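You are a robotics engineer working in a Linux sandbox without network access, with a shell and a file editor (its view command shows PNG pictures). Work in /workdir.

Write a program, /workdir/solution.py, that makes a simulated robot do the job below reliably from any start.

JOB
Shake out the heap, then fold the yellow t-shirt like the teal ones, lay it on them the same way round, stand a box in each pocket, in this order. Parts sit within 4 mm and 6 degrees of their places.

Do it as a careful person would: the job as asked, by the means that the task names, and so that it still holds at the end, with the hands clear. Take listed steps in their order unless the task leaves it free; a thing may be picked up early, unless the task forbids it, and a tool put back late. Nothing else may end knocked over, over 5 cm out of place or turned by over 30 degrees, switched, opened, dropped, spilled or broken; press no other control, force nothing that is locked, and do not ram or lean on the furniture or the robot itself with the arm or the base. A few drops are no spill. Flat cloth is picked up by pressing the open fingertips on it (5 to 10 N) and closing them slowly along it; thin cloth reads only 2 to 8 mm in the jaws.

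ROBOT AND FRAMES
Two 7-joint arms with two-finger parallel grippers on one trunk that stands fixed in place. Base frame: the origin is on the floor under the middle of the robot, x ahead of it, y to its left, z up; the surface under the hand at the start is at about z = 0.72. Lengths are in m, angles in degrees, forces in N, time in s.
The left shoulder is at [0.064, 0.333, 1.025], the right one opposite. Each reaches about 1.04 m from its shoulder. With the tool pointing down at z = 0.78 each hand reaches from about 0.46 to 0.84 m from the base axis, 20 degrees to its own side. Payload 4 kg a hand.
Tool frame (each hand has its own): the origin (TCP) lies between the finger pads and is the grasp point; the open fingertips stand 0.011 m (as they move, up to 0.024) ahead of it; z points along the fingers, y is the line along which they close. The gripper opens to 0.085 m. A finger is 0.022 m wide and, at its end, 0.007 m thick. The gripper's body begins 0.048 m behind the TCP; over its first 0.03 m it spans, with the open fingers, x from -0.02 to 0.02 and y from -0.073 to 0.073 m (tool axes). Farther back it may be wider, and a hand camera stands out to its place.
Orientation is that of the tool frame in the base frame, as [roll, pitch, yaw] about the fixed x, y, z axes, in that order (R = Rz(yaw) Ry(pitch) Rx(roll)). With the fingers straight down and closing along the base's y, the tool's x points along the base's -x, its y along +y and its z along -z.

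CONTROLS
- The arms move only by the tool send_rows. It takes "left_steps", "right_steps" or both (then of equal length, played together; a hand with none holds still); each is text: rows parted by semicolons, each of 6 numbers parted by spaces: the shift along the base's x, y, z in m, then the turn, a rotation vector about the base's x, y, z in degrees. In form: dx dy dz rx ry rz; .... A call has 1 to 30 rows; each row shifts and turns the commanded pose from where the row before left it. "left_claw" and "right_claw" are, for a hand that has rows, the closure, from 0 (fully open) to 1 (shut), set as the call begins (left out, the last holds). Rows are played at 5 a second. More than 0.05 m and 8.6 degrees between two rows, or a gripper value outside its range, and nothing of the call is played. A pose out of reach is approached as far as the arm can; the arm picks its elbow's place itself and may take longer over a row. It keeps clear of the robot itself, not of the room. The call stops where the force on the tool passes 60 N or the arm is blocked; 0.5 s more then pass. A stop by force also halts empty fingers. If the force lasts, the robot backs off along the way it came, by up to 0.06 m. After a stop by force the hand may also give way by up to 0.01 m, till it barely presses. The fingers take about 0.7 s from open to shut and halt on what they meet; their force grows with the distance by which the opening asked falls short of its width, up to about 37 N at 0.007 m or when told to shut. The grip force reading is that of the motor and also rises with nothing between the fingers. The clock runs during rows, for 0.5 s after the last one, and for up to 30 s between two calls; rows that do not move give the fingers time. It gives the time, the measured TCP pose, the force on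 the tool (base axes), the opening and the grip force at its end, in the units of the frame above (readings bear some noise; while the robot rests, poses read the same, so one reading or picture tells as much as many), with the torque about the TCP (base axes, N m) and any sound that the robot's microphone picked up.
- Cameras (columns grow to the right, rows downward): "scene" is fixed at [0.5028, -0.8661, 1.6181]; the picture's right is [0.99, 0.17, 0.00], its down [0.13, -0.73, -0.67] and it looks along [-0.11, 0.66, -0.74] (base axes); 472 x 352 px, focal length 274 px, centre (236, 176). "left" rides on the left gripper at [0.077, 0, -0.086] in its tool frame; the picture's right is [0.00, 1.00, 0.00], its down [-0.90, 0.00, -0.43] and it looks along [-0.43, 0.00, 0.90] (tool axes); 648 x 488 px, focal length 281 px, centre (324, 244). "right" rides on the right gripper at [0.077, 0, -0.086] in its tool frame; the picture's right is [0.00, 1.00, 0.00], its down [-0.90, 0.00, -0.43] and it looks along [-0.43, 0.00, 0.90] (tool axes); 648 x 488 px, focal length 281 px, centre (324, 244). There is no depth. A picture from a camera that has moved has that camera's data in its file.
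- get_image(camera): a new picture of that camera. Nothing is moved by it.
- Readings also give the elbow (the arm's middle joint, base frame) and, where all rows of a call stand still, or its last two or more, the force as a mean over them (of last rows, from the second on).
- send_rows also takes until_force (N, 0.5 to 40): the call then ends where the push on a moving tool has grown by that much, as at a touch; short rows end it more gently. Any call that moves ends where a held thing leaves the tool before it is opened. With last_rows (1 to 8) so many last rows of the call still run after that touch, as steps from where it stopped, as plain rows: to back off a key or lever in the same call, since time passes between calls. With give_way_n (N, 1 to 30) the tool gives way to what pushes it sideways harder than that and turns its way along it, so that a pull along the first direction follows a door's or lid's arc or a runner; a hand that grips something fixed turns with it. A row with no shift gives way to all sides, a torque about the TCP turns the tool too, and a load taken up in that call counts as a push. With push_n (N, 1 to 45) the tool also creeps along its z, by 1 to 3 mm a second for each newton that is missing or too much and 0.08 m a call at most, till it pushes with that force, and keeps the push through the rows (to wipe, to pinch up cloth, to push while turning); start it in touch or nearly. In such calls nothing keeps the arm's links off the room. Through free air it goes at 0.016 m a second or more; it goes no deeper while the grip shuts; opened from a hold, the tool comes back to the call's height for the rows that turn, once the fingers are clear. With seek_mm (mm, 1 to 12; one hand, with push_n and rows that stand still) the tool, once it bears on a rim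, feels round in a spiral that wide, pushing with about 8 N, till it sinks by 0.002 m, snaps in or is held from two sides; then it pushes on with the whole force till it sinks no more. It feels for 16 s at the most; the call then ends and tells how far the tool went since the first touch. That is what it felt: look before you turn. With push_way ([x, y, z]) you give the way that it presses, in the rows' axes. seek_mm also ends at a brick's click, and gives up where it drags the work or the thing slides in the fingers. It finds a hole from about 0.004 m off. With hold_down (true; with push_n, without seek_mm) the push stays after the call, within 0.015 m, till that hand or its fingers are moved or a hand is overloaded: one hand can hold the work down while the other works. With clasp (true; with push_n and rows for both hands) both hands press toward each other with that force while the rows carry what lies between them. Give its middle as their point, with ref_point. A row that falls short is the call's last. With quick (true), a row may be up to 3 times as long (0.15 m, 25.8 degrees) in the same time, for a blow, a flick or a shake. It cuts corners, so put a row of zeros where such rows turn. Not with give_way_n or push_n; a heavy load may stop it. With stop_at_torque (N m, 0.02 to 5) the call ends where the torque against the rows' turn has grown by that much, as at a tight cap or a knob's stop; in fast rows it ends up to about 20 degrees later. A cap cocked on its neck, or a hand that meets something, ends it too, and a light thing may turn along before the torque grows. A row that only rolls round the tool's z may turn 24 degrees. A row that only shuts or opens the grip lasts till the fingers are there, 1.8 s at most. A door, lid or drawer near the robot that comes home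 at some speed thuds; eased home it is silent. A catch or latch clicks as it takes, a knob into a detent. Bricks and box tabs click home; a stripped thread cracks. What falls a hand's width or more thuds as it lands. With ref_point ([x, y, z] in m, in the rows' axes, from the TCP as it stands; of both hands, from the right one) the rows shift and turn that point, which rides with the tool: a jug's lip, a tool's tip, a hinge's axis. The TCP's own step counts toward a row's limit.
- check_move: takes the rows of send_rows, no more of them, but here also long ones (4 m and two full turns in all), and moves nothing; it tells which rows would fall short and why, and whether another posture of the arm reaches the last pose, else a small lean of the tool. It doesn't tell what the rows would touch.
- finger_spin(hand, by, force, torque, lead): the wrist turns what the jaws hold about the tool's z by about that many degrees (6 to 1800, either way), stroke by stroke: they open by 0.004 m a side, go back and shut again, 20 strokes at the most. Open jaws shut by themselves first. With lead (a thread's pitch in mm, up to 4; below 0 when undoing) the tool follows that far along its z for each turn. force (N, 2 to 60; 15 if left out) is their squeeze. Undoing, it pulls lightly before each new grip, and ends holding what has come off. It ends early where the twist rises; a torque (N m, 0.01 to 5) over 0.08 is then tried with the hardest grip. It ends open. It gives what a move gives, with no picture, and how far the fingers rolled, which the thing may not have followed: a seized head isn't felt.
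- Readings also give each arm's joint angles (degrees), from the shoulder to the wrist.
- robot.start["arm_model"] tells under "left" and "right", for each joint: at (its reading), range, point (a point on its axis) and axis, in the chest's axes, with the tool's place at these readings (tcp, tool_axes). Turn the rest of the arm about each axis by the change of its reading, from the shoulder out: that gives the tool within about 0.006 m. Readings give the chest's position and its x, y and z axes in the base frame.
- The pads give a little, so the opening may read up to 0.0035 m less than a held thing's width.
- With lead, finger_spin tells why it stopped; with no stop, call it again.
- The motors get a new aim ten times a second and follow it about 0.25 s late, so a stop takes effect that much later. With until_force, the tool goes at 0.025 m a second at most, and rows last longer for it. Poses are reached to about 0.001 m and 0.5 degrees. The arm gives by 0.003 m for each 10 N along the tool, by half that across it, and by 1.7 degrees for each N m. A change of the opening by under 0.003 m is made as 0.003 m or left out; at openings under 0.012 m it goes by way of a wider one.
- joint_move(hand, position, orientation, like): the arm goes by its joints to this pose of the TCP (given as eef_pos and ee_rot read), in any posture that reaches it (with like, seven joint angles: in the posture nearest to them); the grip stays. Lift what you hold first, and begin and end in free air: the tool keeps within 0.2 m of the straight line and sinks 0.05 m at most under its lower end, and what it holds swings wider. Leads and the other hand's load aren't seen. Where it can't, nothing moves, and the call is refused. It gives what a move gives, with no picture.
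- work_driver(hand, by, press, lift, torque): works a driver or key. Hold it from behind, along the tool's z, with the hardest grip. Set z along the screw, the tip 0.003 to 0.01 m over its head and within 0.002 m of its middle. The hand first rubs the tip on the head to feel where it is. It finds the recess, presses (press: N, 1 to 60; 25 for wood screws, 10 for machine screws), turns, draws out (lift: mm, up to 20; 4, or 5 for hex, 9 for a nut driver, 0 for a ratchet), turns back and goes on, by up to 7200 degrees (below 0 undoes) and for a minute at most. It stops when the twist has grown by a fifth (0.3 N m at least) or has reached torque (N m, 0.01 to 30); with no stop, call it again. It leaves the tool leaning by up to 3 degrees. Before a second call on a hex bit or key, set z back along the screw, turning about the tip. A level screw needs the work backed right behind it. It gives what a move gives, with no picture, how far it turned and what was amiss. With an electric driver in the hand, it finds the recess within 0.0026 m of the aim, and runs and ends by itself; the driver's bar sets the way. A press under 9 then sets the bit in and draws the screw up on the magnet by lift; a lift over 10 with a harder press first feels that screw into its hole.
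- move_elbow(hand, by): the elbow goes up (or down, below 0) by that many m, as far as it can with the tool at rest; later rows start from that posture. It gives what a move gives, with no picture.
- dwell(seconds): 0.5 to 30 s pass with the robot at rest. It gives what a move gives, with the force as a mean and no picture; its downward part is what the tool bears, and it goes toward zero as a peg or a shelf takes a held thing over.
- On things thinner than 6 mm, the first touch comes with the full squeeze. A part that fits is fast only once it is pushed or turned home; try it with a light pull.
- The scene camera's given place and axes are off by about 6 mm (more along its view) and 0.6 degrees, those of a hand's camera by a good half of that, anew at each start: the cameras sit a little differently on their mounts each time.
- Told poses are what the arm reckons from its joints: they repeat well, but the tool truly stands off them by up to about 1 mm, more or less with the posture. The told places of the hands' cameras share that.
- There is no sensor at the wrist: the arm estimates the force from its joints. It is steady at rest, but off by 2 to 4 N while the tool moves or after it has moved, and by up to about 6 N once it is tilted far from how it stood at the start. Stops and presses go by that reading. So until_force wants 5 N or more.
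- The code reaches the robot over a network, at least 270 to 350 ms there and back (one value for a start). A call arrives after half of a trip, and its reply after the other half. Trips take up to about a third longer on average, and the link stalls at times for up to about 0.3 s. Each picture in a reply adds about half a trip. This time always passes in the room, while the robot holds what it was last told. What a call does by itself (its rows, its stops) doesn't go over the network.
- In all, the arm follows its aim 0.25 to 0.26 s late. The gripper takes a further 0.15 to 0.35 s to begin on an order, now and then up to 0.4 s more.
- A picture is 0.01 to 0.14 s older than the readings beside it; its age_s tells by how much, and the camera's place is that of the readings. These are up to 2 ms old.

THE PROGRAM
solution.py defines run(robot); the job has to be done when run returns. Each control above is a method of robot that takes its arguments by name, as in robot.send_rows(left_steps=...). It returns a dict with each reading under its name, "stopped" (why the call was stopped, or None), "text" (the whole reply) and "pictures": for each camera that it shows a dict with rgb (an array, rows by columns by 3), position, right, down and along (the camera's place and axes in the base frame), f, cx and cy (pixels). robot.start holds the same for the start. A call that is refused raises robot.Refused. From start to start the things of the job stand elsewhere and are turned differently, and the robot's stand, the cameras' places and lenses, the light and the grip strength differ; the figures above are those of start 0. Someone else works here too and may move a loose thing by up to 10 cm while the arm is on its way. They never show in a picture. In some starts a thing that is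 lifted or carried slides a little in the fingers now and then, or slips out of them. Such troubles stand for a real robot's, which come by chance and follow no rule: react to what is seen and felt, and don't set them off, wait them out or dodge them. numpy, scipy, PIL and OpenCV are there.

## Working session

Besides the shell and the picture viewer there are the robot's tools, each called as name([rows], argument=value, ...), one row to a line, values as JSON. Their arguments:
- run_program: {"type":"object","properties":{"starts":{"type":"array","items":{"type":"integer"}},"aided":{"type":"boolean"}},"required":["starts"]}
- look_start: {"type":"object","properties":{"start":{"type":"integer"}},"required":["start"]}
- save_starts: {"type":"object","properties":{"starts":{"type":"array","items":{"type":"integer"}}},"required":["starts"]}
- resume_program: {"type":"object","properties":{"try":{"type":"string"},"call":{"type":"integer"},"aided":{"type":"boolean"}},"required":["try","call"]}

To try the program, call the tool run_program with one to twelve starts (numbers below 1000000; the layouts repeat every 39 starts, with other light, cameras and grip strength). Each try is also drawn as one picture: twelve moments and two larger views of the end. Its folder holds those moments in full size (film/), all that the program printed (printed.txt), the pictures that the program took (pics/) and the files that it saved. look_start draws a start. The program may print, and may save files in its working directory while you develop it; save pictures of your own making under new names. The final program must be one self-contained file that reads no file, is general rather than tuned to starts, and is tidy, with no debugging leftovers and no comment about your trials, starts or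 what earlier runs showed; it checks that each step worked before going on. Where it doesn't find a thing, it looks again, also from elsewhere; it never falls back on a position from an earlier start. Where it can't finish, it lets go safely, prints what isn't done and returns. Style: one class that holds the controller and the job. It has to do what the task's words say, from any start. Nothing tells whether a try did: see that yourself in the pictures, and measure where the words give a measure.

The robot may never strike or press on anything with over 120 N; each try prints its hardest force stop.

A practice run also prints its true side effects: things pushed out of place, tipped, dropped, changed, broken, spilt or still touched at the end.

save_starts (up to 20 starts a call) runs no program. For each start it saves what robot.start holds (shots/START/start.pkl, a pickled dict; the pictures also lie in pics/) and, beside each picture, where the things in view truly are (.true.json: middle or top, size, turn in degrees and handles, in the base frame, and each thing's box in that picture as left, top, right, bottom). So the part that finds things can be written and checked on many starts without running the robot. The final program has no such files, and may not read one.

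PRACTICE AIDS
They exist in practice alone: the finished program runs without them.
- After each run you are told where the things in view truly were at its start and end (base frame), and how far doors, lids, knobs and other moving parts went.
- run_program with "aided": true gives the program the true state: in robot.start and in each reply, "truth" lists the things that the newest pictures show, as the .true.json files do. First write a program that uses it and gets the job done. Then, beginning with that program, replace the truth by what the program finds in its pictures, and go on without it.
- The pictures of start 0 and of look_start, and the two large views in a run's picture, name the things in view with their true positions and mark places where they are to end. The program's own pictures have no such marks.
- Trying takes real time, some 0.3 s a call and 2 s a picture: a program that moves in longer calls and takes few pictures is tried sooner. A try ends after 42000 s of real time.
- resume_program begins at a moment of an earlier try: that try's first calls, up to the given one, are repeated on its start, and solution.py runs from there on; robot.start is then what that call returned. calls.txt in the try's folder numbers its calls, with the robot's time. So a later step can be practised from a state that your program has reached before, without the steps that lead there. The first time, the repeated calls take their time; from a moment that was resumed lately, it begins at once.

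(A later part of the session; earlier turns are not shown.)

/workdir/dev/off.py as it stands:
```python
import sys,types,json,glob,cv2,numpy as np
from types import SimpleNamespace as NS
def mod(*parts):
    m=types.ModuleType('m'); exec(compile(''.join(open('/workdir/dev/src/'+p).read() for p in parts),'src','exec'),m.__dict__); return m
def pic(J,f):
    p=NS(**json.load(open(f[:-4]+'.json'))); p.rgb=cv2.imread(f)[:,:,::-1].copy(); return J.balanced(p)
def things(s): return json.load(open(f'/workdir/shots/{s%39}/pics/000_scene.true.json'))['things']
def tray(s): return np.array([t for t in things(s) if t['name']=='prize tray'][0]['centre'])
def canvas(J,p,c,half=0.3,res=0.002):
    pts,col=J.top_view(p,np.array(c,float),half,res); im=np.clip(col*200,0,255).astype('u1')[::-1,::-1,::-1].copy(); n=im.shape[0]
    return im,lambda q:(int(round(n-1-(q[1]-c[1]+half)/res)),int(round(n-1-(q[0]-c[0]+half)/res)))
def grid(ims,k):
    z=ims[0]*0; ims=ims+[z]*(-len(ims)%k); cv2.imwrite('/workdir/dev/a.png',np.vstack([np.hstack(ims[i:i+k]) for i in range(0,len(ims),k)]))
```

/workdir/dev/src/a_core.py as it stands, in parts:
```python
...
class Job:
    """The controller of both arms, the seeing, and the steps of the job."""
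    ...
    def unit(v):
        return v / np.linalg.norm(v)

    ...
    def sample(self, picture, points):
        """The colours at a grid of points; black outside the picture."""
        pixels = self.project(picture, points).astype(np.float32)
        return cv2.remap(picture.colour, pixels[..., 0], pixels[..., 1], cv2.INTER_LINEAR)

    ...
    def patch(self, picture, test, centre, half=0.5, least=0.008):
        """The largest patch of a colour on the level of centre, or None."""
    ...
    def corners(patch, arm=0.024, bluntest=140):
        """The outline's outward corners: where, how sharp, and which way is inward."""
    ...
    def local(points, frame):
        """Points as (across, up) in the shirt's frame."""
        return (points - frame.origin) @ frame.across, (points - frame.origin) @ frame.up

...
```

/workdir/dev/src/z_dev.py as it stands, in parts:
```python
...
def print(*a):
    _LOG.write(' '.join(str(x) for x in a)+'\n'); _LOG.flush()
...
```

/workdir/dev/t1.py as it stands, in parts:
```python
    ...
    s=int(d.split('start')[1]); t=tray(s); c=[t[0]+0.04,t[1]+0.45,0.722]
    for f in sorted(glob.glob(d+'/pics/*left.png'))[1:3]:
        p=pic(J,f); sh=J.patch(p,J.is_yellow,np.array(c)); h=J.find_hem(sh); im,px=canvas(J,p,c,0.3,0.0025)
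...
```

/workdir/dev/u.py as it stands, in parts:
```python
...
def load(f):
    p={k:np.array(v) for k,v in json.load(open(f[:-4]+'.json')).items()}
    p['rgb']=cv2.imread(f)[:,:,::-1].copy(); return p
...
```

```bash
cd /workdir/dev; cat src/b_cloth.py; cat src/z_dev.py src/x1.py mk.sh seq.py
```

```text
    # ------------------------------------------------------------------ looking about

    def find_pile(self, near, distance):
        self.go({"right": [self.view_pose("right", near, distance, 6)]}, {"right": MAX_OPENING})
        return self.pile_in(self.picture("right"), near)

    def pile_in(self, picture, near):
        pile = self.patch(picture, self.is_teal, self.at(near, PILE_TOP), half=0.6, least=0.02)
        return pile if pile and pile.whole else None

    def survey(self):
        """Finds the pile, and from it the clear table on its left where the shirt is worked."""
        self.swing_to("left", self.view_pose("left", np.array([0.62, 0.35, TABLE]), 0.6))
        self.swing_to("right", self.view_pose("right", np.array([0.52, -0.33, TABLE]), 0.6))
        pile = self.pile_in(self.picture("right"), np.array([0.52, -0.33]))
        for spot in ((0.65, -0.3), (0.42, -0.3), (0.55, -0.1), (0.55, -0.55)):
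            pile = pile or self.find_pile(self.at(spot, TABLE), 0.6)
        if pile is None:
            raise self.Failed("the teal pile is not to be seen")
        self.pile = pile.centre
        self.front = self.pile[0] - 0.25
        self.near = float(np.clip(0.33, self.front + 0.005, self.front + 0.04))
        self.area = np.array([self.near + BODY_LENGTH / 2, self.pile[1] + 0.44, TABLE])

    def parked(self, hand):
        place = np.array([0.42, self.area[1] + 0.42 * SIDE[hand], 1.05])
        return self.plan(hand, [(place, -Z)], self.azimuth(place - SHOULDER[hand]) + 90)[0]

    def see_shirt(self):
        """The shirt from above. Looks where it should be, then round about, and centres it."""
        spots = [self.area + shift for shift in (0 * X, 0.15 * X + 0.25 * Y, -0.1 * X + 0.25 * Y, -0.25 * Y)]
        for _ in range(7):
            spot = spots.pop(0)
            self.go({"left": [self.view_pose("left", spot, 0.58)], "right": [self.parked("right")]},
                    dict.fromkeys(HANDS, MAX_OPENING))
            shirt = self.patch(self.picture("left"), self.is_yellow, spot + 0.003 * Z, half=0.7)
            if shirt and shirt.whole and np.linalg.norm(shirt.centre - spot) < 0.16:
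                return shirt
            if shirt:
                spots.insert(0, self.at(shirt.centre, TABLE))
            if not spots:
                break
        raise self.Failed("the yellow shirt is not to be seen")

    # ------------------------------------------------------------------ handling cloth

    def pinch(self, plans, inward, opening=0.035, level=TABLE):
        """Presses the open fingertips on the cloth at each plan's first pose and shuts them."""
        hands = list(plans)
        for attempt in range(3):
            ways = {}
            for h in hands:
                pose = plans[h][0] + np.r_[0.006 * attempt * inward[h], 0, 0, 0]
                pose[2] = level + 0.0015 - 0.0008 * attempt + self.finger_drop(self.frame(pose[3:]), opening)
                ways[h] = [pose + np.r_[height * Z, 0, 0, 0] for height in (0.02 if attempt else 0.08, 0.01, 0.003, 0)]
            if attempt:
                self.jaws(dict.fromkeys(hands, opening))
            self.go(ways, dict.fromkeys(hands, opening))
            self.note("press")
            self.jaws(dict.fromkeys(hands, 0))
            self.move({h: [self.shifted(h, 0.012 * Z)] for h in hands}, rest=1)
            self.note("pinched")
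            hands = [h for h in hands if not self.holds(h)]
            if not hands:
                return
        raise self.Failed("the fingers did not catch the cloth")

    def holds(self, hand):
        return 0.0011 < self.gap(hand) < 0.028

    def carry(self, ways, **options):
        self.go(ways, **options)
        if not all(self.holds(h) for h in ways):
            raise self.Failed("the cloth slipped from the fingers")

    def release(self, strokes):
        """Opens, strokes each edge down the given way, and rises."""
        self.jaws(dict.fromkeys(strokes, 0.03))
        self.go({h: [self.eased(h, stroke + 0.004 * Z), self.eased(h, stroke + 0.11 * Z)]
                 for h, stroke in strokes.items()}, step=0.03)

    def shake(self, hands):
        """Flicks what hangs from the hands up and down, and lets it come to rest."""
        flick = [[-0.04, 0, 0.08], [0, 0, 0], [0.04, 0, -0.08], [0, 0, 0]]
        rows = np.pad(np.array(flick * 2 + [[0, 0, 0]] * 3, float), ((0, 0), (0, 3)))
        if self.send(dict.fromkeys(hands, rows), quick=True) or not all(self.holds(h) for h in hands):
            raise self.Failed("the cloth slipped from the fingers")

    def stretch(self):
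        """Draws the hands apart till the cloth between them is taut."""
        self.move({h: [self.shifted(h, 0.03 * SIDE[h] * Y)] for h in HANDS}, step=0.005, until_force=5)
        self.note("stretch")
        self.carry({h: [self.shifted(h, -0.003 * SIDE[h] * Y)] for h in HANDS})

    def hang_and_drag(self, tip, toward):
        """Lifts the shirt by one tip, shakes it, and draws it out straight along the table."""
        middle = self.area
        grasp = self.at(tip.place + 0.022 * tip.inward, TABLE)
        hand = "left" if grasp[1] > self.area[1] - 0.12 else "right"
        line = [(0.23, 1.23), (0.20, 1.15), (-0.15, 0.80), (-0.235, TABLE + 0.015)]
        points = [(grasp, -Z), (self.at(0.75 * grasp + 0.25 * middle, 1.05), -Z), (self.at(middle - 0.04 * X, 1.33), -Z)]
        points += [(self.at(middle - y * toward * Y, z), -Z) for y, z in line]
        plan = self.plan(hand, points, self.azimuth(tip.inward) + 90, slack=45)
        if hand == "right":
            self.go({"left": [self.parked("left")]})
        self.pinch({hand: plan}, {hand: tip.inward})
        self.carry({hand: [plan[1], plan[2] + np.r_[0.04, 0, -0.08, 0, 0, 0]]})
        self.shake([hand])
        self.carry({hand: plan[3:]}, step=0.04)
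        self.release({hand: 0.01 * toward * Y})

    def hang_and_lay(self, grasps, length, start, end, shake):
        """Lifts the shirt with both hands, stretches it, and lays it out from x = start to x = end."""
        span = np.linalg.norm(grasps["left"][0] - grasps["right"][0])
        ahead = np.sign(end - start)
        rise = (grasps["left"][0] + grasps["right"][0]) / 2

        def plans(width):
            line = [((rise[0] + start) / 2, TABLE + 0.7 * length), (start, TABLE + length + 0.05),
                    (start, TABLE + length + 0.01), (end - 0.07 * ahead, TABLE + 0.06), (end, TABLE + 0.012)]
            found = {}
            for h, (place, _) in grasps.items():
                points = [(np.array([x, self.area[1] + SIDE[h] * width / 2, z]), -Z) for x, z in line]
                points[-1] = (points[-1][0], self.slant(-ahead * X, 15))
                found[h] = self.plan(h, [(self.at(place, TABLE), -Z)] + points, 0, camera=SIDE[h] * Y)
            return found

        plan = plans(span - 0.01)
        self.pinch(plan, {h: inward for h, (_, inward) in grasps.items()})
        self.carry({h: plan[h][1:3] for h in HANDS})
        self.stretch()
        if shake:
            self.shake(HANDS)
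        wider = (self.fingertips("left") - self.fingertips("right"))[1] - (span - 0.01)
        self.note(f"span {span:.3f} wider {wider:.3f}")
        self.picture("scene")
        self.carry({h: [p + np.r_[SIDE[h] * wider / 2 * Y, 0, 0, 0] for p in plan[h][3:]] for h in HANDS}, step=0.04)
        self.release(dict.fromkeys(HANDS, 0.03 * ahead * X))

    # ------------------------------------------------------------------ shaking out

    def best_tip(self, shirt):
        """The sharp corner that sticks out farthest."""
        tips = self.corners(shirt) or self.corners(shirt, bluntest=179)
        return max(tips, key=lambda t: np.linalg.norm(t.place - shirt.centre) + 0.0004 * (120 - max(t.angle, 80)))

    def lay_by_tips(self, first, second):
        tips = sorted((first, second), key=lambda t: -t.place[1])
        grasps = {h: (t.place + 0.02 * t.inward, t.inward) for h, t in zip(HANDS, tips)}
        self.hang_and_lay(grasps, 0.35, self.front, self.front + 0.39, shake=True)

    def lay_by_hem(self, hem, collar_near):
        ends = sorted(hem.ends, key=lambda e: -e[1])
        grasps = {}
        for h, end in zip(HANDS, ends):
            inward = self.unit(hem.origin - end)
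            grasps[h] = (end + 0.02 * inward + 0.016 * hem.up, self.unit(inward + hem.up))
        near, far = self.near + 0.02, self.near + BODY_LENGTH - 0.02
        start, end = (near - 0.03, far) if collar_near else (far + 0.0, near)
        self.hang_and_lay(grasps, BODY_LENGTH - 0.02, start, end, shake=False)

    def shake_out(self):
        """Works the shirt till it lies flat on its face. Returns the patch and its frame."""
        last = None
        collar_near = self.v["near"]
        toward = -1 if collar_near else 1
        for _ in range(self.v.get("turns", 9)):
            shirt = self.see_shirt()
            hem = self.find_hem(shirt)
            tips = self.corners(shirt)
            self.note(f"state last={last} area={shirt.area:.3f} " + (
                f"miss={np.round(hem.missing, 3)} rough={hem.rough:.3f} w={hem.width:.3f} skew={hem.skew:.2f} "
                f"cover={self.body_cover(shirt, hem):.3f} print={self.print_share(shirt, hem, 0.15, 0.35):.3f}" if hem else ""))
            try:
                if hem and self.body_cover(shirt, hem) > 0.965 and hem.skew < 0.09:
                    if self.print_share(shirt, hem, 0.15, 0.35) < 0.02:
                        return shirt, hem
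                    collar_near = hem.up[0] > 0
                if hem and max(hem.missing) < 0.02 and abs(hem.up[0]) > 0.7:
                    self.lay_by_hem(hem, collar_near)
                    last = "hem"
                elif last == "drag" and len(tips) > 1:
                    held = max(tips, key=lambda t: toward * t.place[1])
                    self.lay_by_tips(held, max(tips, key=lambda t: np.linalg.norm(t.place - held.place)))
                    last = "tips"
                elif last == "tips" and shirt.area > 0.095 and len(tips) > 1:
                    self.lay_by_tips(min(tips, key=lambda t: t.place[1]), max(tips, key=lambda t: t.place[1]))
                    last = "tips again"
                else:
                    tip = self.best_tip(shirt)
                    if last == "tips" and tips:
                        tip = min(tips, key=lambda t: t.place[0])
                    self.hang_and_drag(tip, toward)
                    last = "drag"
            except self.Failed as trouble:
                print(trouble)
                self.let_go()
                last = None
        raise self.Failed("the shirt would not lie flat")

    def let_go(self):
        """Lowers whatever cloth is still held onto the clear table, opens and rises."""
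        holding = [h for h in HANDS if self.holds(h)]
        empty = [h for h in HANDS if h not in holding]
        if empty:
            self.move({h: [self.eased(h, 0.05 * Z), self.parked(h)] for h in empty})
        if holding:
            middle = np.mean([self.fingertips(h) for h in holding], axis=0)
            if middle[2] > TABLE + 0.08:
                shift = self.at(self.area - middle, 0)
                self.move({h: [self.eased(h, shift), self.eased(h, shift + (TABLE + 0.08 - middle[2]) * Z)]
                           for h in holding})
            self.jaws(dict.fromkeys(holding, 0.04))
            self.move({h: [self.eased(h, 0.12 * Z)] for h in holding})

    # ------------------------------------------------------------------ folding

    def arc(self, grasp, landing, height, lean, side_lean=0 * X):
        """Fingertip points that turn a flap over from grasp to landing."""
        back = self.unit(self.at(grasp - landing, 0))
        points = []
        for share in np.linspace(0, 1, 9):
            place = grasp + (landing - grasp) * (1 - np.cos(np.pi * share)) / 2 + height * np.sin(np.pi * share) * Z
            points.append((place, self.unit(self.slant(back, lean * share) + side_lean)))
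        return points

    def edge(self, shirt, frame, side, v, band=0.012):
        """How far the outline reaches to one side at the height v."""
        us, vs = self.local(shirt.outline, frame)
        there = abs(vs - v) < band
        if not there.any():
            raise self.Failed("the shirt is not where it was")
        return (side * us[there]).max()

    def fold_side(self, shirt, frame, side, line):
        outward = side * frame.across
        spots = []
        for v, lands in ((0.028, 0.012), (0.32, 0.018)):
            u = self.edge(shirt, frame, side, v) - 0.012
            base = self.at(frame.origin + v * frame.up, TABLE)
            spots.append(self.arc(base + u * outward, base + (2 * line - u + 0.012) * outward + lands * Z,
                                  0.75 * (u - line), 45))
        spots.sort(key=lambda points: -points[0][0][0])
        far = "left" if outward[1] > 0 else "right"
        plans = {h: self.plan(h, points, self.azimuth(outward), slack=45, camera=X)
                 for h, points in zip((far, OTHER[far]), spots)}
        self.pinch(plans, dict.fromkeys(plans, -outward))
        self.carry({h: plan[1:] for h, plan in plans.items()})
        self.release(dict.fromkeys(plans, -0.025 * outward))

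    def end(self, shirt, frame, sign, u, band=0.012):
        us, vs = self.local(shirt.outline, frame)
        there = abs(us - u) < band
        if not there.any():
            raise self.Failed("the shirt is not where it was")
        return sign * (sign * vs[there]).max()

    def profile(self, shirt, frame):
        us, vs = self.local(shirt.outline, frame)
        ticks = np.arange(vs.min() + 0.02, vs.max() - 0.01, 0.04)
        self.note(f"v {vs.min():.3f} {vs.max():.3f} u+ {[int(1000 * self.edge(shirt, frame, 1, v)) for v in ticks]} u- {[int(1000 * self.edge(shirt, frame, -1, v)) for v in ticks]}")

    def fold_half(self, shirt, frame, sign):
        """Turns the collar end (sign 1) or the hem end (-1) over onto the other."""
        us, vs = self.local(shirt.outline, frame)
        low, high = self.end(shirt, frame, -1, 0, 0.06), vs.max()
        line = (low + high) / 2 + 0.004
        middle = np.median([self.edge(shirt, frame, 1, v) - self.edge(shirt, frame, -1, v) for v in (0.05, 0.15, 0.25, 0.35)]) / 2
        plans = {}
        for h in HANDS:
            u = middle + 0.06 * SIDE[h] * np.sign(frame.across[1])
            v = self.end(shirt, frame, sign, u, 0.004) - sign * 0.014
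            base = self.at(frame.origin + u * frame.across, TABLE)
            points = self.arc(base + v * frame.up, base + (2 * line - v + sign * 0.015) * frame.up + 0.02 * Z,
                              0.7 * abs(v - line), 30, -0.2 * SIDE[h] * Y)
            plans[h] = self.plan(h, points, self.azimuth(frame.up), slack=15, camera=SIDE[h] * Y)
        self.pinch(plans, dict.fromkeys(plans, -sign * frame.up), opening=0.045, level=TABLE + 0.001)
        self.carry({h: plan[1:] for h, plan in plans.items()})
        self.note("half")
        self.picture("scene")
        self.release(dict.fromkeys(plans, -0.03 * sign * frame.up))

    def fold(self, shirt, hem):
        us, vs = self.local(shirt.points, hem)
        neck = shirt.points[vs > vs.max() - 0.025].mean(0)
        up = self.unit(neck - hem.origin)
        frame = SimpleNamespace(origin=hem.origin, up=up, across=np.cross(Z, up))
        self.profile(shirt, frame)
        for side in (1, -1):
            self.fold_side(shirt, frame, side, 0.086)
            shirt = self.see_shirt()
            self.profile(shirt, frame)
        sign = self.v["over"]
        self.fold_half(shirt, frame, sign)
        shirt = self.see_shirt()
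        self.profile(shirt, frame)
        return shirt, frame, sign

    def lay_on_pile(self, shirt, frame, sign):
        mode = self.v["carry"]
        us, vs = self.local(shirt.outline, frame)
        middle = (np.percentile(us, 5) + np.percentile(us, 95)) / 2
        length = self.end(shirt, frame, 1, middle, 0.06) - self.end(shirt, frame, -1, middle, 0.06)
        held = -sign if mode < 3 else sign
        outward = held * frame.up
        opening = self.v.get("w", 0.06)
        hands = ("right",) if mode == 1 else HANDS
        hang = length - opening / 2
        ahead = 1 if mode < 3 else -1
        under_is_front = sign < 0
        facing = -X if (mode < 3) == under_is_front else X
        turn = self.wrap(self.azimuth(facing) - self.azimuth(outward))
        plans = {}
        for h in hands:
            offset = 0 if mode == 1 else 0.06 * SIDE[h]
            u = middle + offset * np.sign(frame.across[1])
            v = self.end(shirt, frame, held, u, 0.012) - held * (opening / 2 - 0.006)
            grasp = self.at(frame.origin + u * frame.across + v * frame.up, TABLE)
            side_lean = 0 * X if mode == 1 else -0.2 * SIDE[h] * Y
            foot = self.pile + offset * Y - ahead * length / 2 * X
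            points = [(grasp, self.unit(self.slant(-outward, self.v.get("tilt", 8)) + side_lean)),
                      (grasp - 0.25 * hang * outward + 0.6 * hang * Z, -Z + side_lean),
                      (self.at(grasp - 0.6 * hang * outward, PILE_TOP + hang + 0.05), -Z + side_lean),
                      (foot - ahead * 0.015 * X + (hang + 0.05) * Z, -Z + side_lean, turn),
                      (foot - ahead * 0.015 * X + (hang + 0.005) * Z, -Z + side_lean, turn),
                      (foot + ahead * 0.6 * hang * X + 0.6 * hang * Z, -Z + side_lean, turn),
                      (foot + ahead * 0.92 * hang * X + 0.25 * hang * Z, -Z + side_lean, turn),
                      (foot + ahead * hang * X + 0.012 * Z, self.unit(self.slant(-ahead * X, 10 if mode < 3 else 25) + side_lean), turn)]
            points = [(p[0], self.unit(p[1]), *p[2:]) for p in points]
            plans[h] = self.plan(h, points, self.azimuth(frame.up), camera=SIDE[h] * Y if mode > 1 else None)
        if mode == 1:
            self.go({"left": [self.parked("left")]})
        self.pinch(plans, dict.fromkeys(plans, -outward), opening=opening, level=TABLE + 0.001)
        self.carry({h: plan[1:3] for h, plan in plans.items()}, step=0.035)
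        self.picture("scene")
        self.carry({h: plan[3:4] for h, plan in plans.items()}, step=0.035, rest=4)
        self.picture("scene")
        self.carry({h: plan[4:] for h, plan in plans.items()}, step=0.025)
        self.note("laid")
        self.picture("scene")
        self.release(dict.fromkeys(plans, 0.035 * ahead * X))
        self.go({"left": [self.parked("left")]})
        for slope in (4, 40):
            self.go({"right": [self.view_pose("right", self.pile, 0.36, slope)]}, {"right": MAX_OPENING})
            self.picture("right")
        self.note("done")

import time
_LOG=open('log.txt','w')
def print(*a):
    _LOG.write(' '.join(str(x) for x in a)+'\n'); _LOG.flush()
KEYS={(-0.047, 0.536): 0, (0.01, 0.445): 1, (0.2, 0.506): 2, (0.042, 0.401): 3, (0.012, 0.524): 4, (0.072, 0.533): 5, (-0.071, 0.522): 6, (-0.01, 0.455): 7, (0.005, 0.472): 8, (0.039, 0.489): 9, (0.009, 0.47): 10, (0.063, 0.451): 11, (0.074, 0.523): 12, (0.065, 0.47): 13, (-0.041, 0.434): 14, (0.039, 0.44): 15, (-0.017, 0.471): 16, (0.019, 0.491): 17, (-0.008, 0.472): 18, (0.05, 0.449): 19, (0.041, 0.488): 20, (-0.079, 0.208): 21, (-0.003, 0.499): 22, (0.087, 0.497): 23, (0.002, 0.47): 24, (0.026, 0.421): 25, (-0.032, 0.334): 26, (0.015, 0.464): 27, (0.08, 0.499): 28, (0.066, 0.458): 29, (-0.003, 0.545): 30, (-0.051, 0.468): 31, (0.115, 0.452): 32, (0.021, 0.519): 33, (0.071, 0.527): 34, (0.058, 0.494): 35, (0.021, 0.497): 36, (-0.029, 0.523): 37, (0.0, 0.448): 38}
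class Spy:
    def __init__(s,r): s.r=r; s.start=r.start; s.Refused=r.Refused; s.n=0; s.truth=r.start.get('truth')
    def __getattr__(s,k):
        def f(**a):
            s.n+=1; o=getattr(s.r,k)(**a)
            if k=='get_image':
                s.truth=o.get('truth'); T=[t for t in s.truth or [] if t['name'].startswith('yellow')]
                print('  #%d pic'%s.n,a['camera'],*([ 'open',T[0]['lies_open'],'top',T[0]['top_z'],'neck',T[0]['neck'],'own',T[0]['own_corners']] if T else []))
            else:
                odd=[q[:60] for q in o if 'out of reach' in q or 'short' in q]
                if odd or o['stopped']: print('  #%d !!'%s.n,odd,o['stopped'])
            return o
        return f
class Dev(Job):
    def note(s,tag):
        o=s.now; print('#%d t=%.0f'%(s.robot.n,o['time']),tag,*['| %s %s F%s gap %.4f'%(h[0],np.round(s.pose(h)*[1e3,1e3,1e3,1,1,1]).astype(int).tolist(),np.round(o[h+'_wrist_force']).astype(int).tolist(),o[h+'_finger_gap']) for h in HANDS if o[h+'_finger_gap']<0.07])
def which(o): return min(KEYS.items(),key=lambda kv:abs(kv[0][0]-o['left_eef_pos'][1])+abs(kv[0][1]-o['right_eef_pos'][0]))[1]
def run(robot):
    j=Dev(Spy(robot)); n=which(robot.start)
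    V={3:(0,1,1),8:(0,1,1),14:(0,1,1),27:(0,-1,1),9:(1,-1,1),25:(1,-1,1),28:(1,-1,1),13:(1,-1,2),35:(1,-1,2),38:(1,-1,3),0:(1,1,1),20:(1,1,2)}[n]
    j.v=dict(near=V[0],over=V[1],carry=V[2],turns=7)
    j.v.update({8:dict(tilt=25),25:dict(tilt=25),14:dict(w=0.08),28:dict(w=0.045)}.get(n,{}))
    print('start',n,j.v)
    try:
        j.survey(); print('pile',j.pile); j.lay_on_pile(*j.fold(*j.shake_out()))
    except j.Failed as e:
        print('FAILED',e); j.let_go()
#!/bin/bash
cd /workdir/dev/src; cat "$@" > /workdir/solution.py; python3 -m py_compile /workdir/solution.py
from off import *
# seq.py run starts [first] [count] [res] [cam]
n=sys.argv[1]; S=sys.argv[2].split(','); k0=int(sys.argv[3]) if len(sys.argv)>3 else 1; k=int(sys.argv[4]) if len(sys.argv)>4 else 9
res=float(sys.argv[5]) if len(sys.argv)>5 else 0.003; cam=sys.argv[6] if len(sys.argv)>6 else 'left'
J=mod('a_core.py').Job(NS(start={})); ims=[]
for s in S:
    t=tray(int(s)); r=[]
    fs=sorted(glob.glob(f'../runs/{n}_start{s}/pics/*{cam}.png'))
    for f in (fs[k0:k0+k] if k0>=0 else fs[k0:][:k]):
        p=pic(J,f); sh=J.patch(p,J.is_yellow,np.array([t[0]+0.05,t[1]+0.5,0.722]),0.7)
        c=sh.centre if sh and (sh.area<0.055) else [t[0]+0.05,t[1]+0.44,0.722]
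        im,px=canvas(J,p,c,0.31,res); cv2.putText(im,s+' #'+f.split('/')[-1][:3],(2,12),0,0.45,(0,0,200),1); r.append(im)
    ims+=r+[r[0]*0]*(k-len(r))
grid(ims,k)
```

```bash
cd /workdir/dev; cat off.py; ls ../runs | head -80 | tr '\n' ' '; python3 seq.py 010 3,8,9,25,14,27 1 6 0.0025
```

```text
import sys,types,json,glob,cv2,numpy as np
from types import SimpleNamespace as NS
def mod(*parts):
    m=types.ModuleType('m'); exec(compile(''.join(open('/workdir/dev/src/'+p).read() for p in parts),'src','exec'),m.__dict__); return m
def pic(J,f):
    p=NS(**json.load(open(f[:-4]+'.json'))); p.rgb=cv2.imread(f)[:,:,::-1].copy(); return J.balanced(p)
def things(s): return json.load(open(f'/workdir/shots/{s%39}/pics/000_scene.true.json'))['things']
def tray(s): return np.array([t for t in things(s) if t['name']=='prize tray'][0]['centre'])
def canvas(J,p,c,half=0.3,res=0.002):
    pts,col=J.top_view(p,np.array(c,float),half,res); im=np.clip(col*200,0,255).astype('u1')[::-1,::-1,::-1].copy(); n=im.shape[0]
    return im,lambda q:(int(round(n-1-(q[1]-c[1]+half)/res)),int(round(n-1-(q[0]-c[0]+half)/res)))
def grid(ims,k):
    z=ims[0]*0; ims=ims+[z]*(-len(ims)%k); cv2.imwrite('/workdir/dev/a.png',np.vstack([np.hstack(ims[i:i+k]) for i in range(0,len(ims),k)]))
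002_start1 004_start3 005_start3 006_start13 006_start3 006_start8 007_start14 007_start27 007_start28 007_start3 007_start38 007_start8 007_start9 008_start0 008_start14 008_start25 008_start27 008_start28 008_start3 008_start35 008_start38 008_start8 008_start9 009_start10 009_start12 009_start21 009_start24 009_start5 009_start7 010_start0 010_start13 010_start14 010_start20 010_start25 010_start27 010_start28 010_start3 010_start35 010_start38 010_start8 010_start9 
```

View /workdir/dev/a.png

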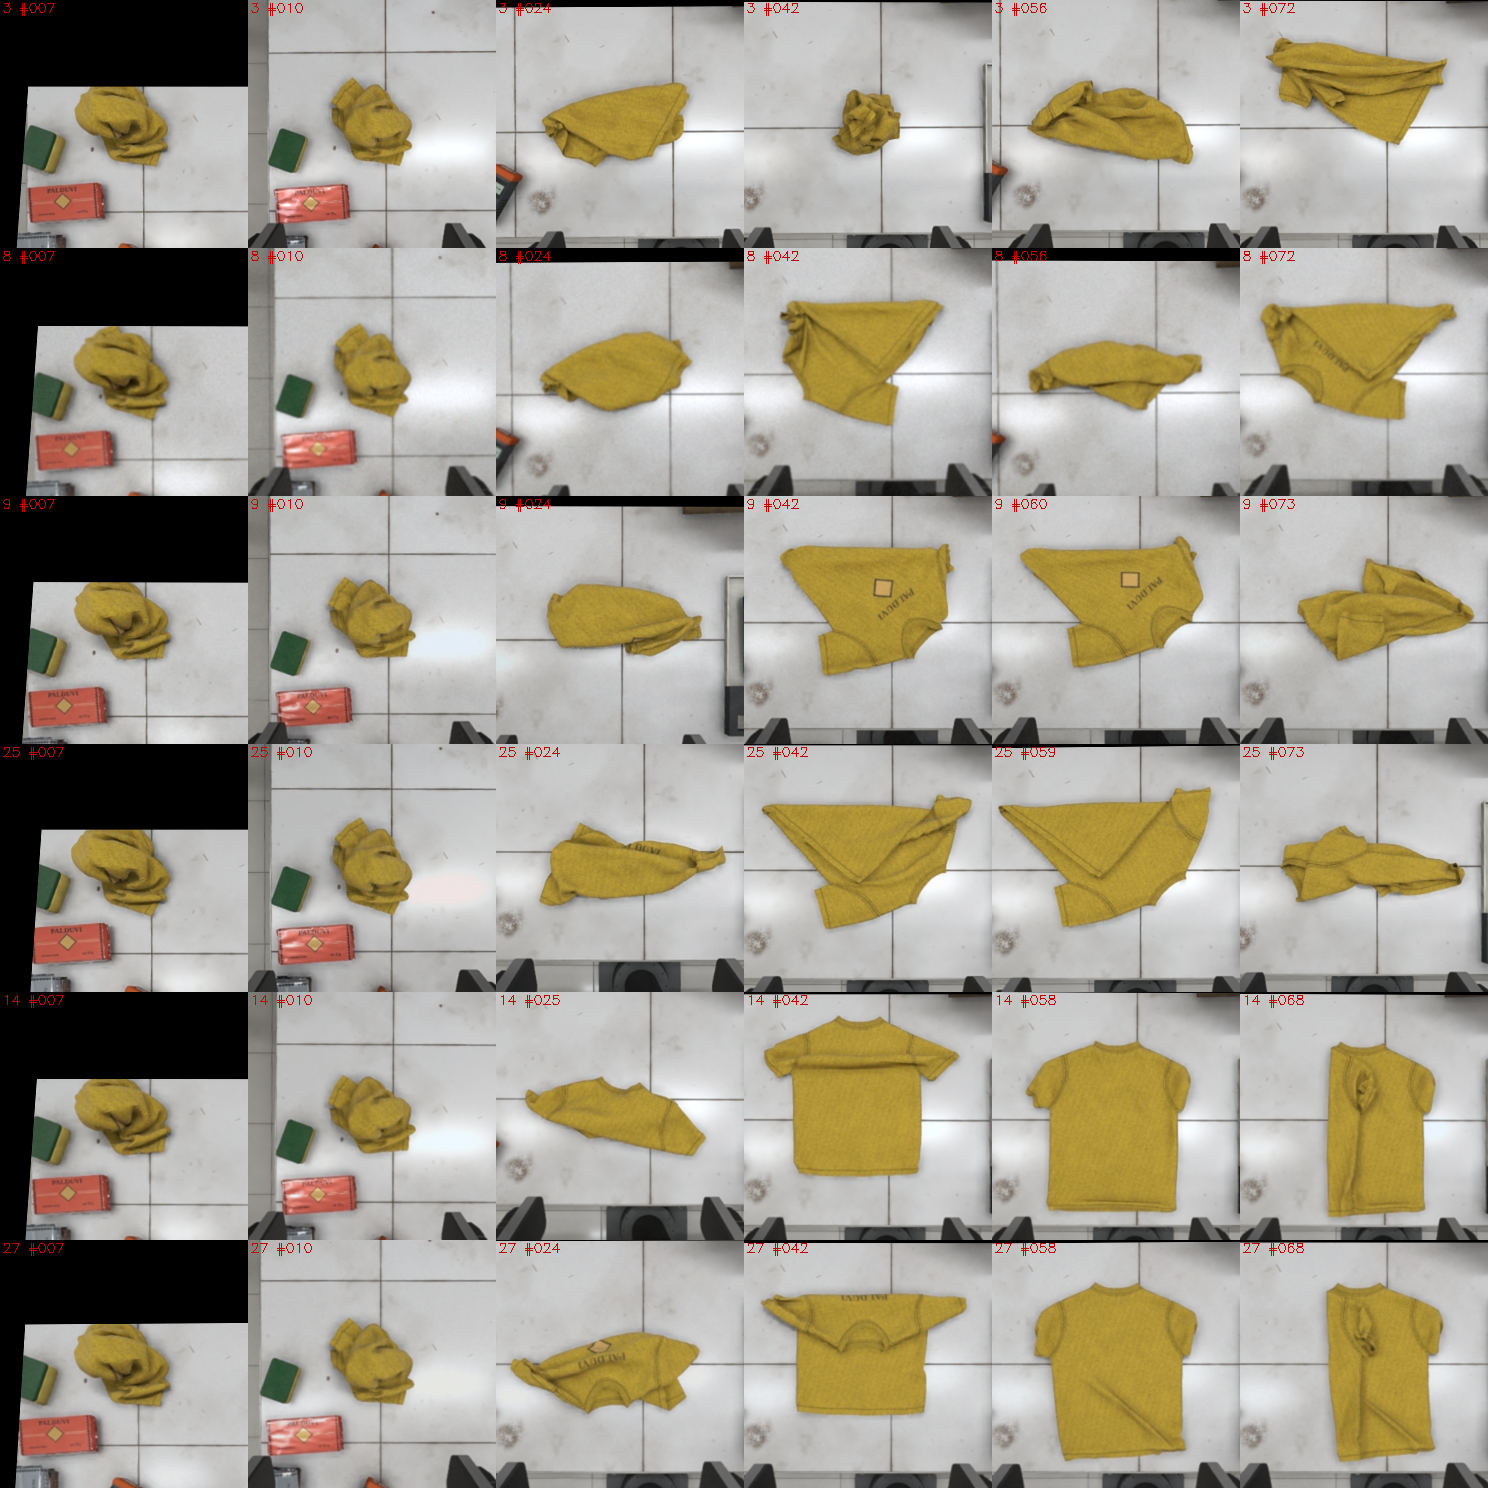

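```bash
cd /workdir/dev; cat > n1.py <<'E'
from off import *
import pickle
J=mod('a_core.py').Job(NS(start={})); D=[]
for d in sorted(glob.glob('../runs/0[01][0-9]_start*')):
    if d[8:11] not in('008','010','007'): continue
    s=int(d.split('start')[1]); t=tray(s)
    for f in sorted(glob.glob(d+'/pics/*left.png')):
        p=pic(J,f); sh=J.patch(p,J.is_yellow,np.array([t[0]+0.05,t[1]+0.5,0.723]),0.7)
        if sh and sh.whole: D.append((f,sh))
pickle.dump(D,open('shirts.pkl','wb')); print(len(D))
ims=[]
for f in ('010_start25/pics/059','010_start9/pics/060','010_start14/pics/058'):
    ff,sh=[x for x in D if f in x[0]][0]; p=pic(J,ff); im,px=canvas(J,p,sh.centre,0.3,0.001)
    for c in J.corners(sh,0.016,160): cv2.circle(im,px(c.place),3,(0,0,255),1); cv2.putText(im,str(c.index),px(c.place),0,0.45,(255,0,0),1); print(c.index,np.round(c.place[:2],3),int(c.angle),end='; ')
    print(); ims.append(im)
grid(ims,3)
E
python3 n1.py
```

```text
144
107 [0.468 0.013] 125; 157 [ 0.533 -0.06 ] 124; 275 [ 0.755 -0.125] 86; 317 [ 0.755 -0.045] 98; 530 [0.714 0.36 ] 159; 549 [0.71  0.397] 84; 695 [0.508 0.259] 103; 743 [0.416 0.239] 113; 
99 [0.443 0.044] 125; 148 [ 0.506 -0.027] 124; 181 [ 0.564 -0.056] 145; 239 [ 0.674 -0.039] 94; 271 [0.714 0.002] 97; 478 [0.668 0.395] 108; 509 [0.619 0.359] 156; 610 [0.483 0.277] 108; 655 [0.396 0.263] 108; 
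8 [ 0.327 -0.038] 111; 139 [ 0.58  -0.058] 145; 175 [ 0.65  -0.074] 157; 190 [ 0.677 -0.063] 153; 258 [0.741 0.056] 125; 309 [0.742 0.155] 127; 380 [0.689 0.285] 153; 423 [0.617 0.331] 100; 445 [0.584 0.311] 100; 592 [0.325 0.271] 106; 
```

View /workdir/dev/a.png

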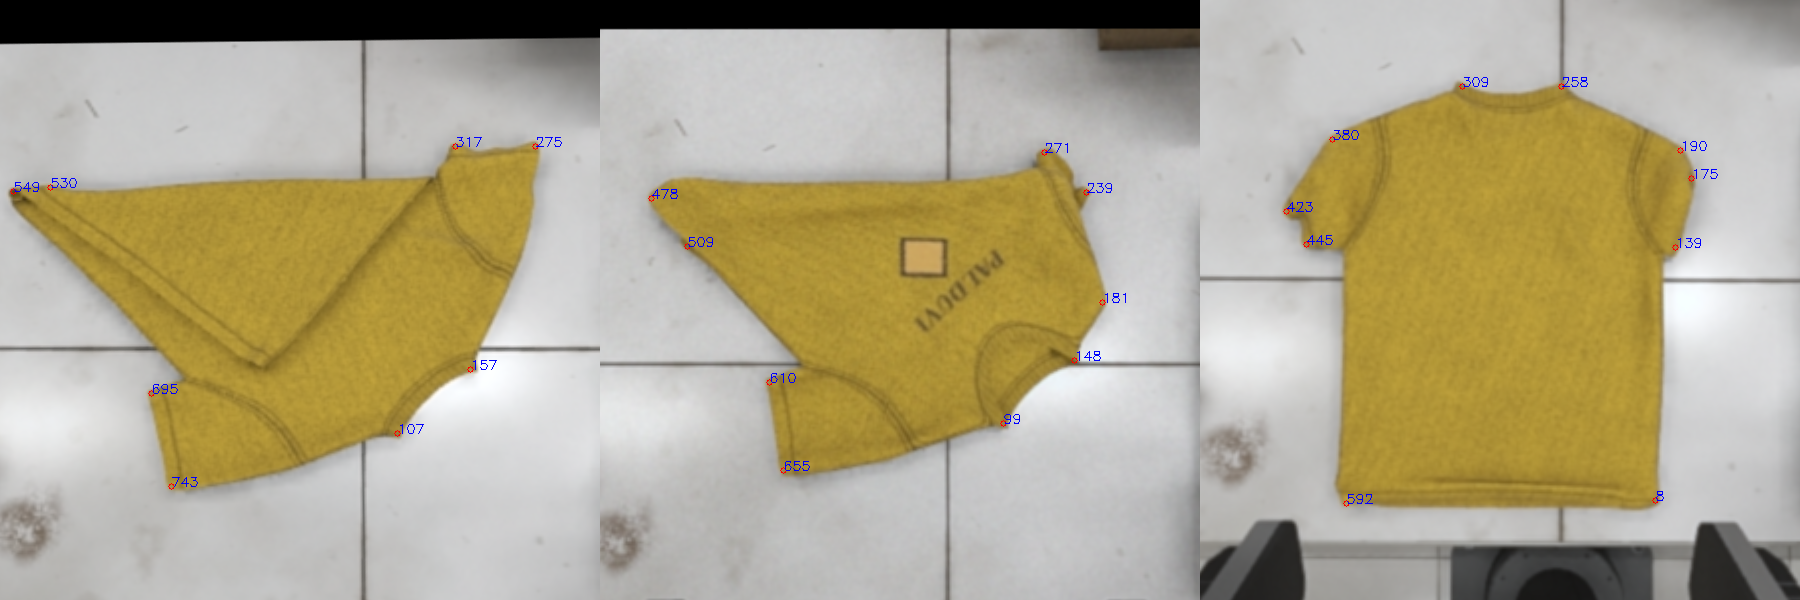

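```bash
cd /workdir/dev; sed -n 1,30p ../runs/010_start3/log.txt | cut -c1-170; cat > n2.py <<'E'
from off import *
import pickle
J=mod('a_core.py').Job(NS(start={})); D=pickle.load(open('shirts.pkl','rb')); Z=np.array([0,0,1.])
ims=[]; P=[]
for f,sh in D:
    o=sh.outline; n=len(o); C=J.corners(sh,0.016,152)
    for a,b in zip(C,C[1:]+C[:1]):
        w=np.linalg.norm(b.place-a.place); run=(b.index-a.index)%n
        if not 0.08<w<0.115 or run>65: continue
        ac=J.unit(b.place-a.place); fr=NS(origin=(a.place+b.place)/2,across=ac,up=np.cross(ac,Z))
        u,v=J.local(o[(a.index+np.arange(-50,run+51))%n],fr)
        depth=-v[50+run//2]
        if depth<0.004: continue
        print(f[8:-9].replace('_start','/').replace('/pics',''),'w%d d%d'%(w*1e3,depth*1e3),[(int(u[k]*1e3),int(v[k]*1e3)) for k in (5,25,-26,-6)])
        g=fr.origin+np.arange(0.03,-0.2,-0.001)[:,None,None]*fr.up+np.arange(0.1,-0.1,-0.001)[None,:,None]*ac
        im=np.clip(J.sample(pic(J,f),g)*200,0,255).astype('u1')[:,:,::-1].copy(); cv2.putText(im,f[8:-9].replace('_start','/').replace('/pics',''),(2,12),0,0.4,(0,0,200),1); ims.append(im)
grid(ims,9)
E
python3 n2.py | awk 'NR%2==0'
```

```text
start 3 {'near': 0, 'over': 1, 'carry': 1, 'turns': 7}
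  #3 pic right open 0.21 top 0.831 neck [0.788, 0.62, 0.725] own [[0.767, 0.457, 0.721], [0.76, 0.529, 0.721], [0.863, 0.584, 0.721], [0.686, 0.482, 0.721]]
pile [ 0.55374171 -0.2768112   0.766     ]
  #5 pic left open 0.21 top 0.831 neck [0.788, 0.62, 0.725] own [[0.767, 0.457, 0.721], [0.76, 0.529, 0.721], [0.863, 0.584, 0.721], [0.686, 0.482, 0.721]]
  #7 pic left open 0.21 top 0.831 neck [0.788, 0.62, 0.725] own [[0.767, 0.457, 0.721], [0.76, 0.529, 0.721], [0.863, 0.584, 0.721], [0.686, 0.482, 0.721]]
#7 t=22 state last=None area=0.029 
#8 t=26 press | l [687, 479, 747, -149, 0, 0] F[1, -2, 7] gap 0.0360
#10 t=33 pinched | l [687, 478, 756, -149, 0, 0] F[1, 0, 0] gap 0.0053
  #17 pic left open 0.34 top 0.763 neck [0.504, 0.267, 0.722] own [[0.505, 0.173, 0.722], [0.644, 0.096, 0.721], [0.577, 0.078, 0.721], [0.548, 0.398, 0.741]]
#17 t=54 state last=drag area=0.050 
#18 t=59 press | l [573, 406, 749, -90, 0, 0] F[1, 0, 8] gap 0.0357 | r [633, 85, 747, 90, 0, 0] F[0, 0, 4] gap 0.0347
#20 t=66 pinched | l [572, 405, 756, -90, 0, 0] F[0, -2, -1] gap 0.0059 | r [633, 84, 756, 90, 0, 0] F[0, -1, 1] gap 0.0063
  #22 !! [] stopped in row 7 (right hand): the held thing left the tool; the commanded pose is now the measured one
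#22 t=72 stretch | l [304, 352, 1143, -90, 0, 0] F[1, -1, 0] gap 0.0059 | r [305, -24, 1143, 90, 0, 0] F[1, -1, 0] gap 0.0000
the cloth slipped from the fingers
  #29 pic left open 0.14 top 0.844 neck [0.544, 0.185, 0.73] own [[0.568, 0.079, 0.748], [0.543, 0.183, 0.722], [0.535, 0.073, 0.721], [0.526, 0.16, 0.807]]
#29 t=88 state last=None area=0.018 
#30 t=94 press | l [519, 197, 747, 87, 0, 0] F[2, 2, 8] gap 0.0357
#32 t=98 pinched | l [517, 196, 755, 87, 0, 0] F[1, -1, -1] gap 0.0084
  #39 pic left open 0.36 top 0.775 neck [0.559, 0.384, 0.722] own [[0.564, 0.134, 0.722], [0.489, 0.016, 0.722], [0.555, 0.232, 0.727], [0.632, 0.273, 0.74]]
#39 t=118 state last=drag area=0.052 
#40 t=123 press | l [546, 402, 746, -90, 1, 0] F[2, -1, 8] gap 0.0353 | r [474, 36, 747, 90, 0, 0] F[0, -1, 6] gap 0.0353
#42 t=130 pinched | l [545, 403, 755, -90, 0, 0] F[2, -1, 0] gap 0.0077 | r [473, 35, 756, 90, 0, 0] F[0, 0, 0] gap 0.0046
  #44 !! [] stopped in row 7 (left hand): the force on the tool changed by as much as was asked; the commanded pose now lies on the row's line, as far along as the tool g
#44 t=137 stretch | l [304, 373, 1144, -90, 0, 0] F[1, -2, 1] gap 0.0077 | r [304, -44, 1143, 90, 0, 0] F[-1, 1, 0] gap 0.0038
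#46 t=141 span 0.375 wider 0.047 | l [304, 370, 1144, -90, 0, 0] F[1, -2, 0] gap 0.0077 | r [304, -42, 1143, 90, 0, 0] F[-1, 1, 1] gap 0.0038
  #47 pic scene open 0.18 top 1.16 neck [0.305, 0.351, 1.118] own [[0.284, 0.053, 0.921], [0.29, -0.051, 1.082], [0.312, 0.21, 1.051], [0.348, 0.36, 1.016]]
  #52 pic left open 0.44 top 0.768 neck [0.712, 0.346, 0.74] own [[0.515, 0.067, 0.722], [0.657, -0.039, 0.723], [0.64, 0.225, 0.725], [0.638, 0.358, 0.727]]
#52 t=154 state last=tips area=0.066 
#53 t=158 press | l [532, 80, 745, -162, 0, 0] F[3, 1, 6] gap 0.0357
007/9/003 w94 d4 [(-93, -58), (-78, -32), (87, -20), (107, -42)]
008/0/050 w90 d8 [(-124, -41), (-89, -22), (53, -48), (59, -87)]
008/25/038 w99 d13 [(-129, -39), (-92, -24), (95, -19), (131, -35)]
008/25/058 w101 d13 [(-87, -76), (-81, -37), (89, -25), (93, -65)]
008/27/060 w102 d9 [(-100, -72), (-81, -38), (94, -23), (124, -43)]
008/28/026 w112 d8 [(-117, -57), (-90, -30), (105, -8), (144, -7)]
008/28/039 w114 d4 [(-121, -27), (-101, 2), (101, -21), (127, -50)]
008/3/049 w100 d11 [(-131, -35), (-94, -21), (60, -47), (64, -86)]
008/3/069 w101 d9 [(-88, -72), (-84, -33), (64, -45), (63, -84)]
008/35/049 w101 d10 [(-130, -39), (-94, -23), (93, -23), (99, -62)]
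008/35/060 w103 d7 [(-119, -57), (-89, -32), (92, -28), (92, -67)]
008/38/050 w94 d12 [(-130, -30), (-93, -18), (91, -20), (127, -39)]
008/8/049 w100 d10 [(-129, -40), (-94, -22), (69, -44), (73, -83)]
008/9/038 w91 d17 [(-121, -46), (-88, -24), (90, -20), (127, -36)]
008/9/060 w102 d14 [(-129, -44), (-93, -26), (96, -19), (132, -36)]
010/0/010 w105 d4 [(-112, -53), (-91, -25), (85, -36), (111, -66)]
010/0/073 w106 d10 [(-130, -44), (-94, -26), (96, -24), (133, -38)]
010/13/010 w103 d7 [(-109, -52), (-87, -26), (85, -35), (110, -66)]
010/13/072 w104 d10 [(-131, -40), (-95, -23), (96, -21), (132, -39)]
010/13/100 w101 d4 [(-139, -6), (-100, 0), (73, -43), (86, -81)]
010/14/025 w96 d6 [(-131, -33), (-93, -19), (81, -34), (120, -37)]
010/14/042 w102 d12 [(-131, -40), (-95, -23), (95, -22), (130, -41)]
010/14/068 w103 d11 [(-130, -41), (-94, -24), (75, -37), (78, -77)]
010/20/010 w101 d6 [(-109, -49), (-86, -26), (83, -35), (109, -65)]
010/20/024 w93 d4 [(-84, -77), (-77, -38), (93, -12), (131, -9)]
010/20/072 w106 d13 [(-134, -35), (-96, -22), (94, -27), (125, -52)]
010/25/010 w104 d5 [(-112, -48), (-87, -27), (85, -36), (112, -66)]
010/25/042 w108 d12 [(-133, -39), (-97, -23), (97, -25), (131, -44)]
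010/25/059 w80 d5 [(-30, -88), (-35, -48), (71, -33), (111, -35)]
010/25/101 w94 d36 [(-110, 21), (-82, 34), (84, -28), (120, -47)]
010/27/024 w98 d10 [(-119, -52), (-88, -28), (93, -6), (128, 12)]
010/27/058 w105 d11 [(-132, -39), (-95, -24), (95, -24), (131, -41)]
010/27/078 w105 d11 [(-72, -82), (-70, -43), (79, -36), (79, -76)]
010/28/024 w89 d8 [(-108, -58), (-76, -36), (52, -40), (40, -69)]
010/28/024 w92 d18 [(-129, -22), (-89, -19), (93, -13), (133, -8)]
010/28/042 w102 d9 [(-128, -45), (-93, -26), (94, -21), (129, -39)]
010/28/072 w107 d12 [(-131, -41), (-95, -25), (96, -24), (130, -45)]
010/28/100 w101 d25 [(-134, 13), (-96, 1), (91, -20), (128, -36)]
010/3/024 w89 d6 [(-115, -50), (-90, -20), (72, -38), (99, -59)]
010/3/042 w86 d4 [(-79, -72), (-68, -41), (58, -44), (55, -83)]
010/3/101 w98 d6 [(-129, -38), (-92, -24), (92, -23), (129, -38)]
010/35/042 w105 d10 [(-131, -41), (-95, -25), (93, -27), (132, -33)]
010/35/057 w100 d13 [(-129, -41), (-93, -22), (91, -26), (124, -49)]
010/35/108 w86 d14 [(-75, -61), (-81, -22), (70, -34), (100, -58)]
010/38/058 w92 d9 [(-129, -33), (-91, -19), (90, -21), (122, -45)]
010/38/092 w95 d11 [(-130, -34), (-93, -19), (65, -44), (65, -84)]
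010/8/010 w93 d4 [(-94, -58), (-78, -34), (83, -25), (110, -43)]
010/8/072 w105 d11 [(-128, -47), (-93, -28), (98, -18), (136, -32)]
010/9/010 w103 d6 [(-110, -53), (-88, -25), (85, -35), (109, -65)]
010/9/060 w94 d9 [(-127, -39), (-91, -23), (92, -18), (119, -44)]
010/9/089 w97 d15 [(-137, -9), (-98, -2), (59, -46), (66, -86)]
```

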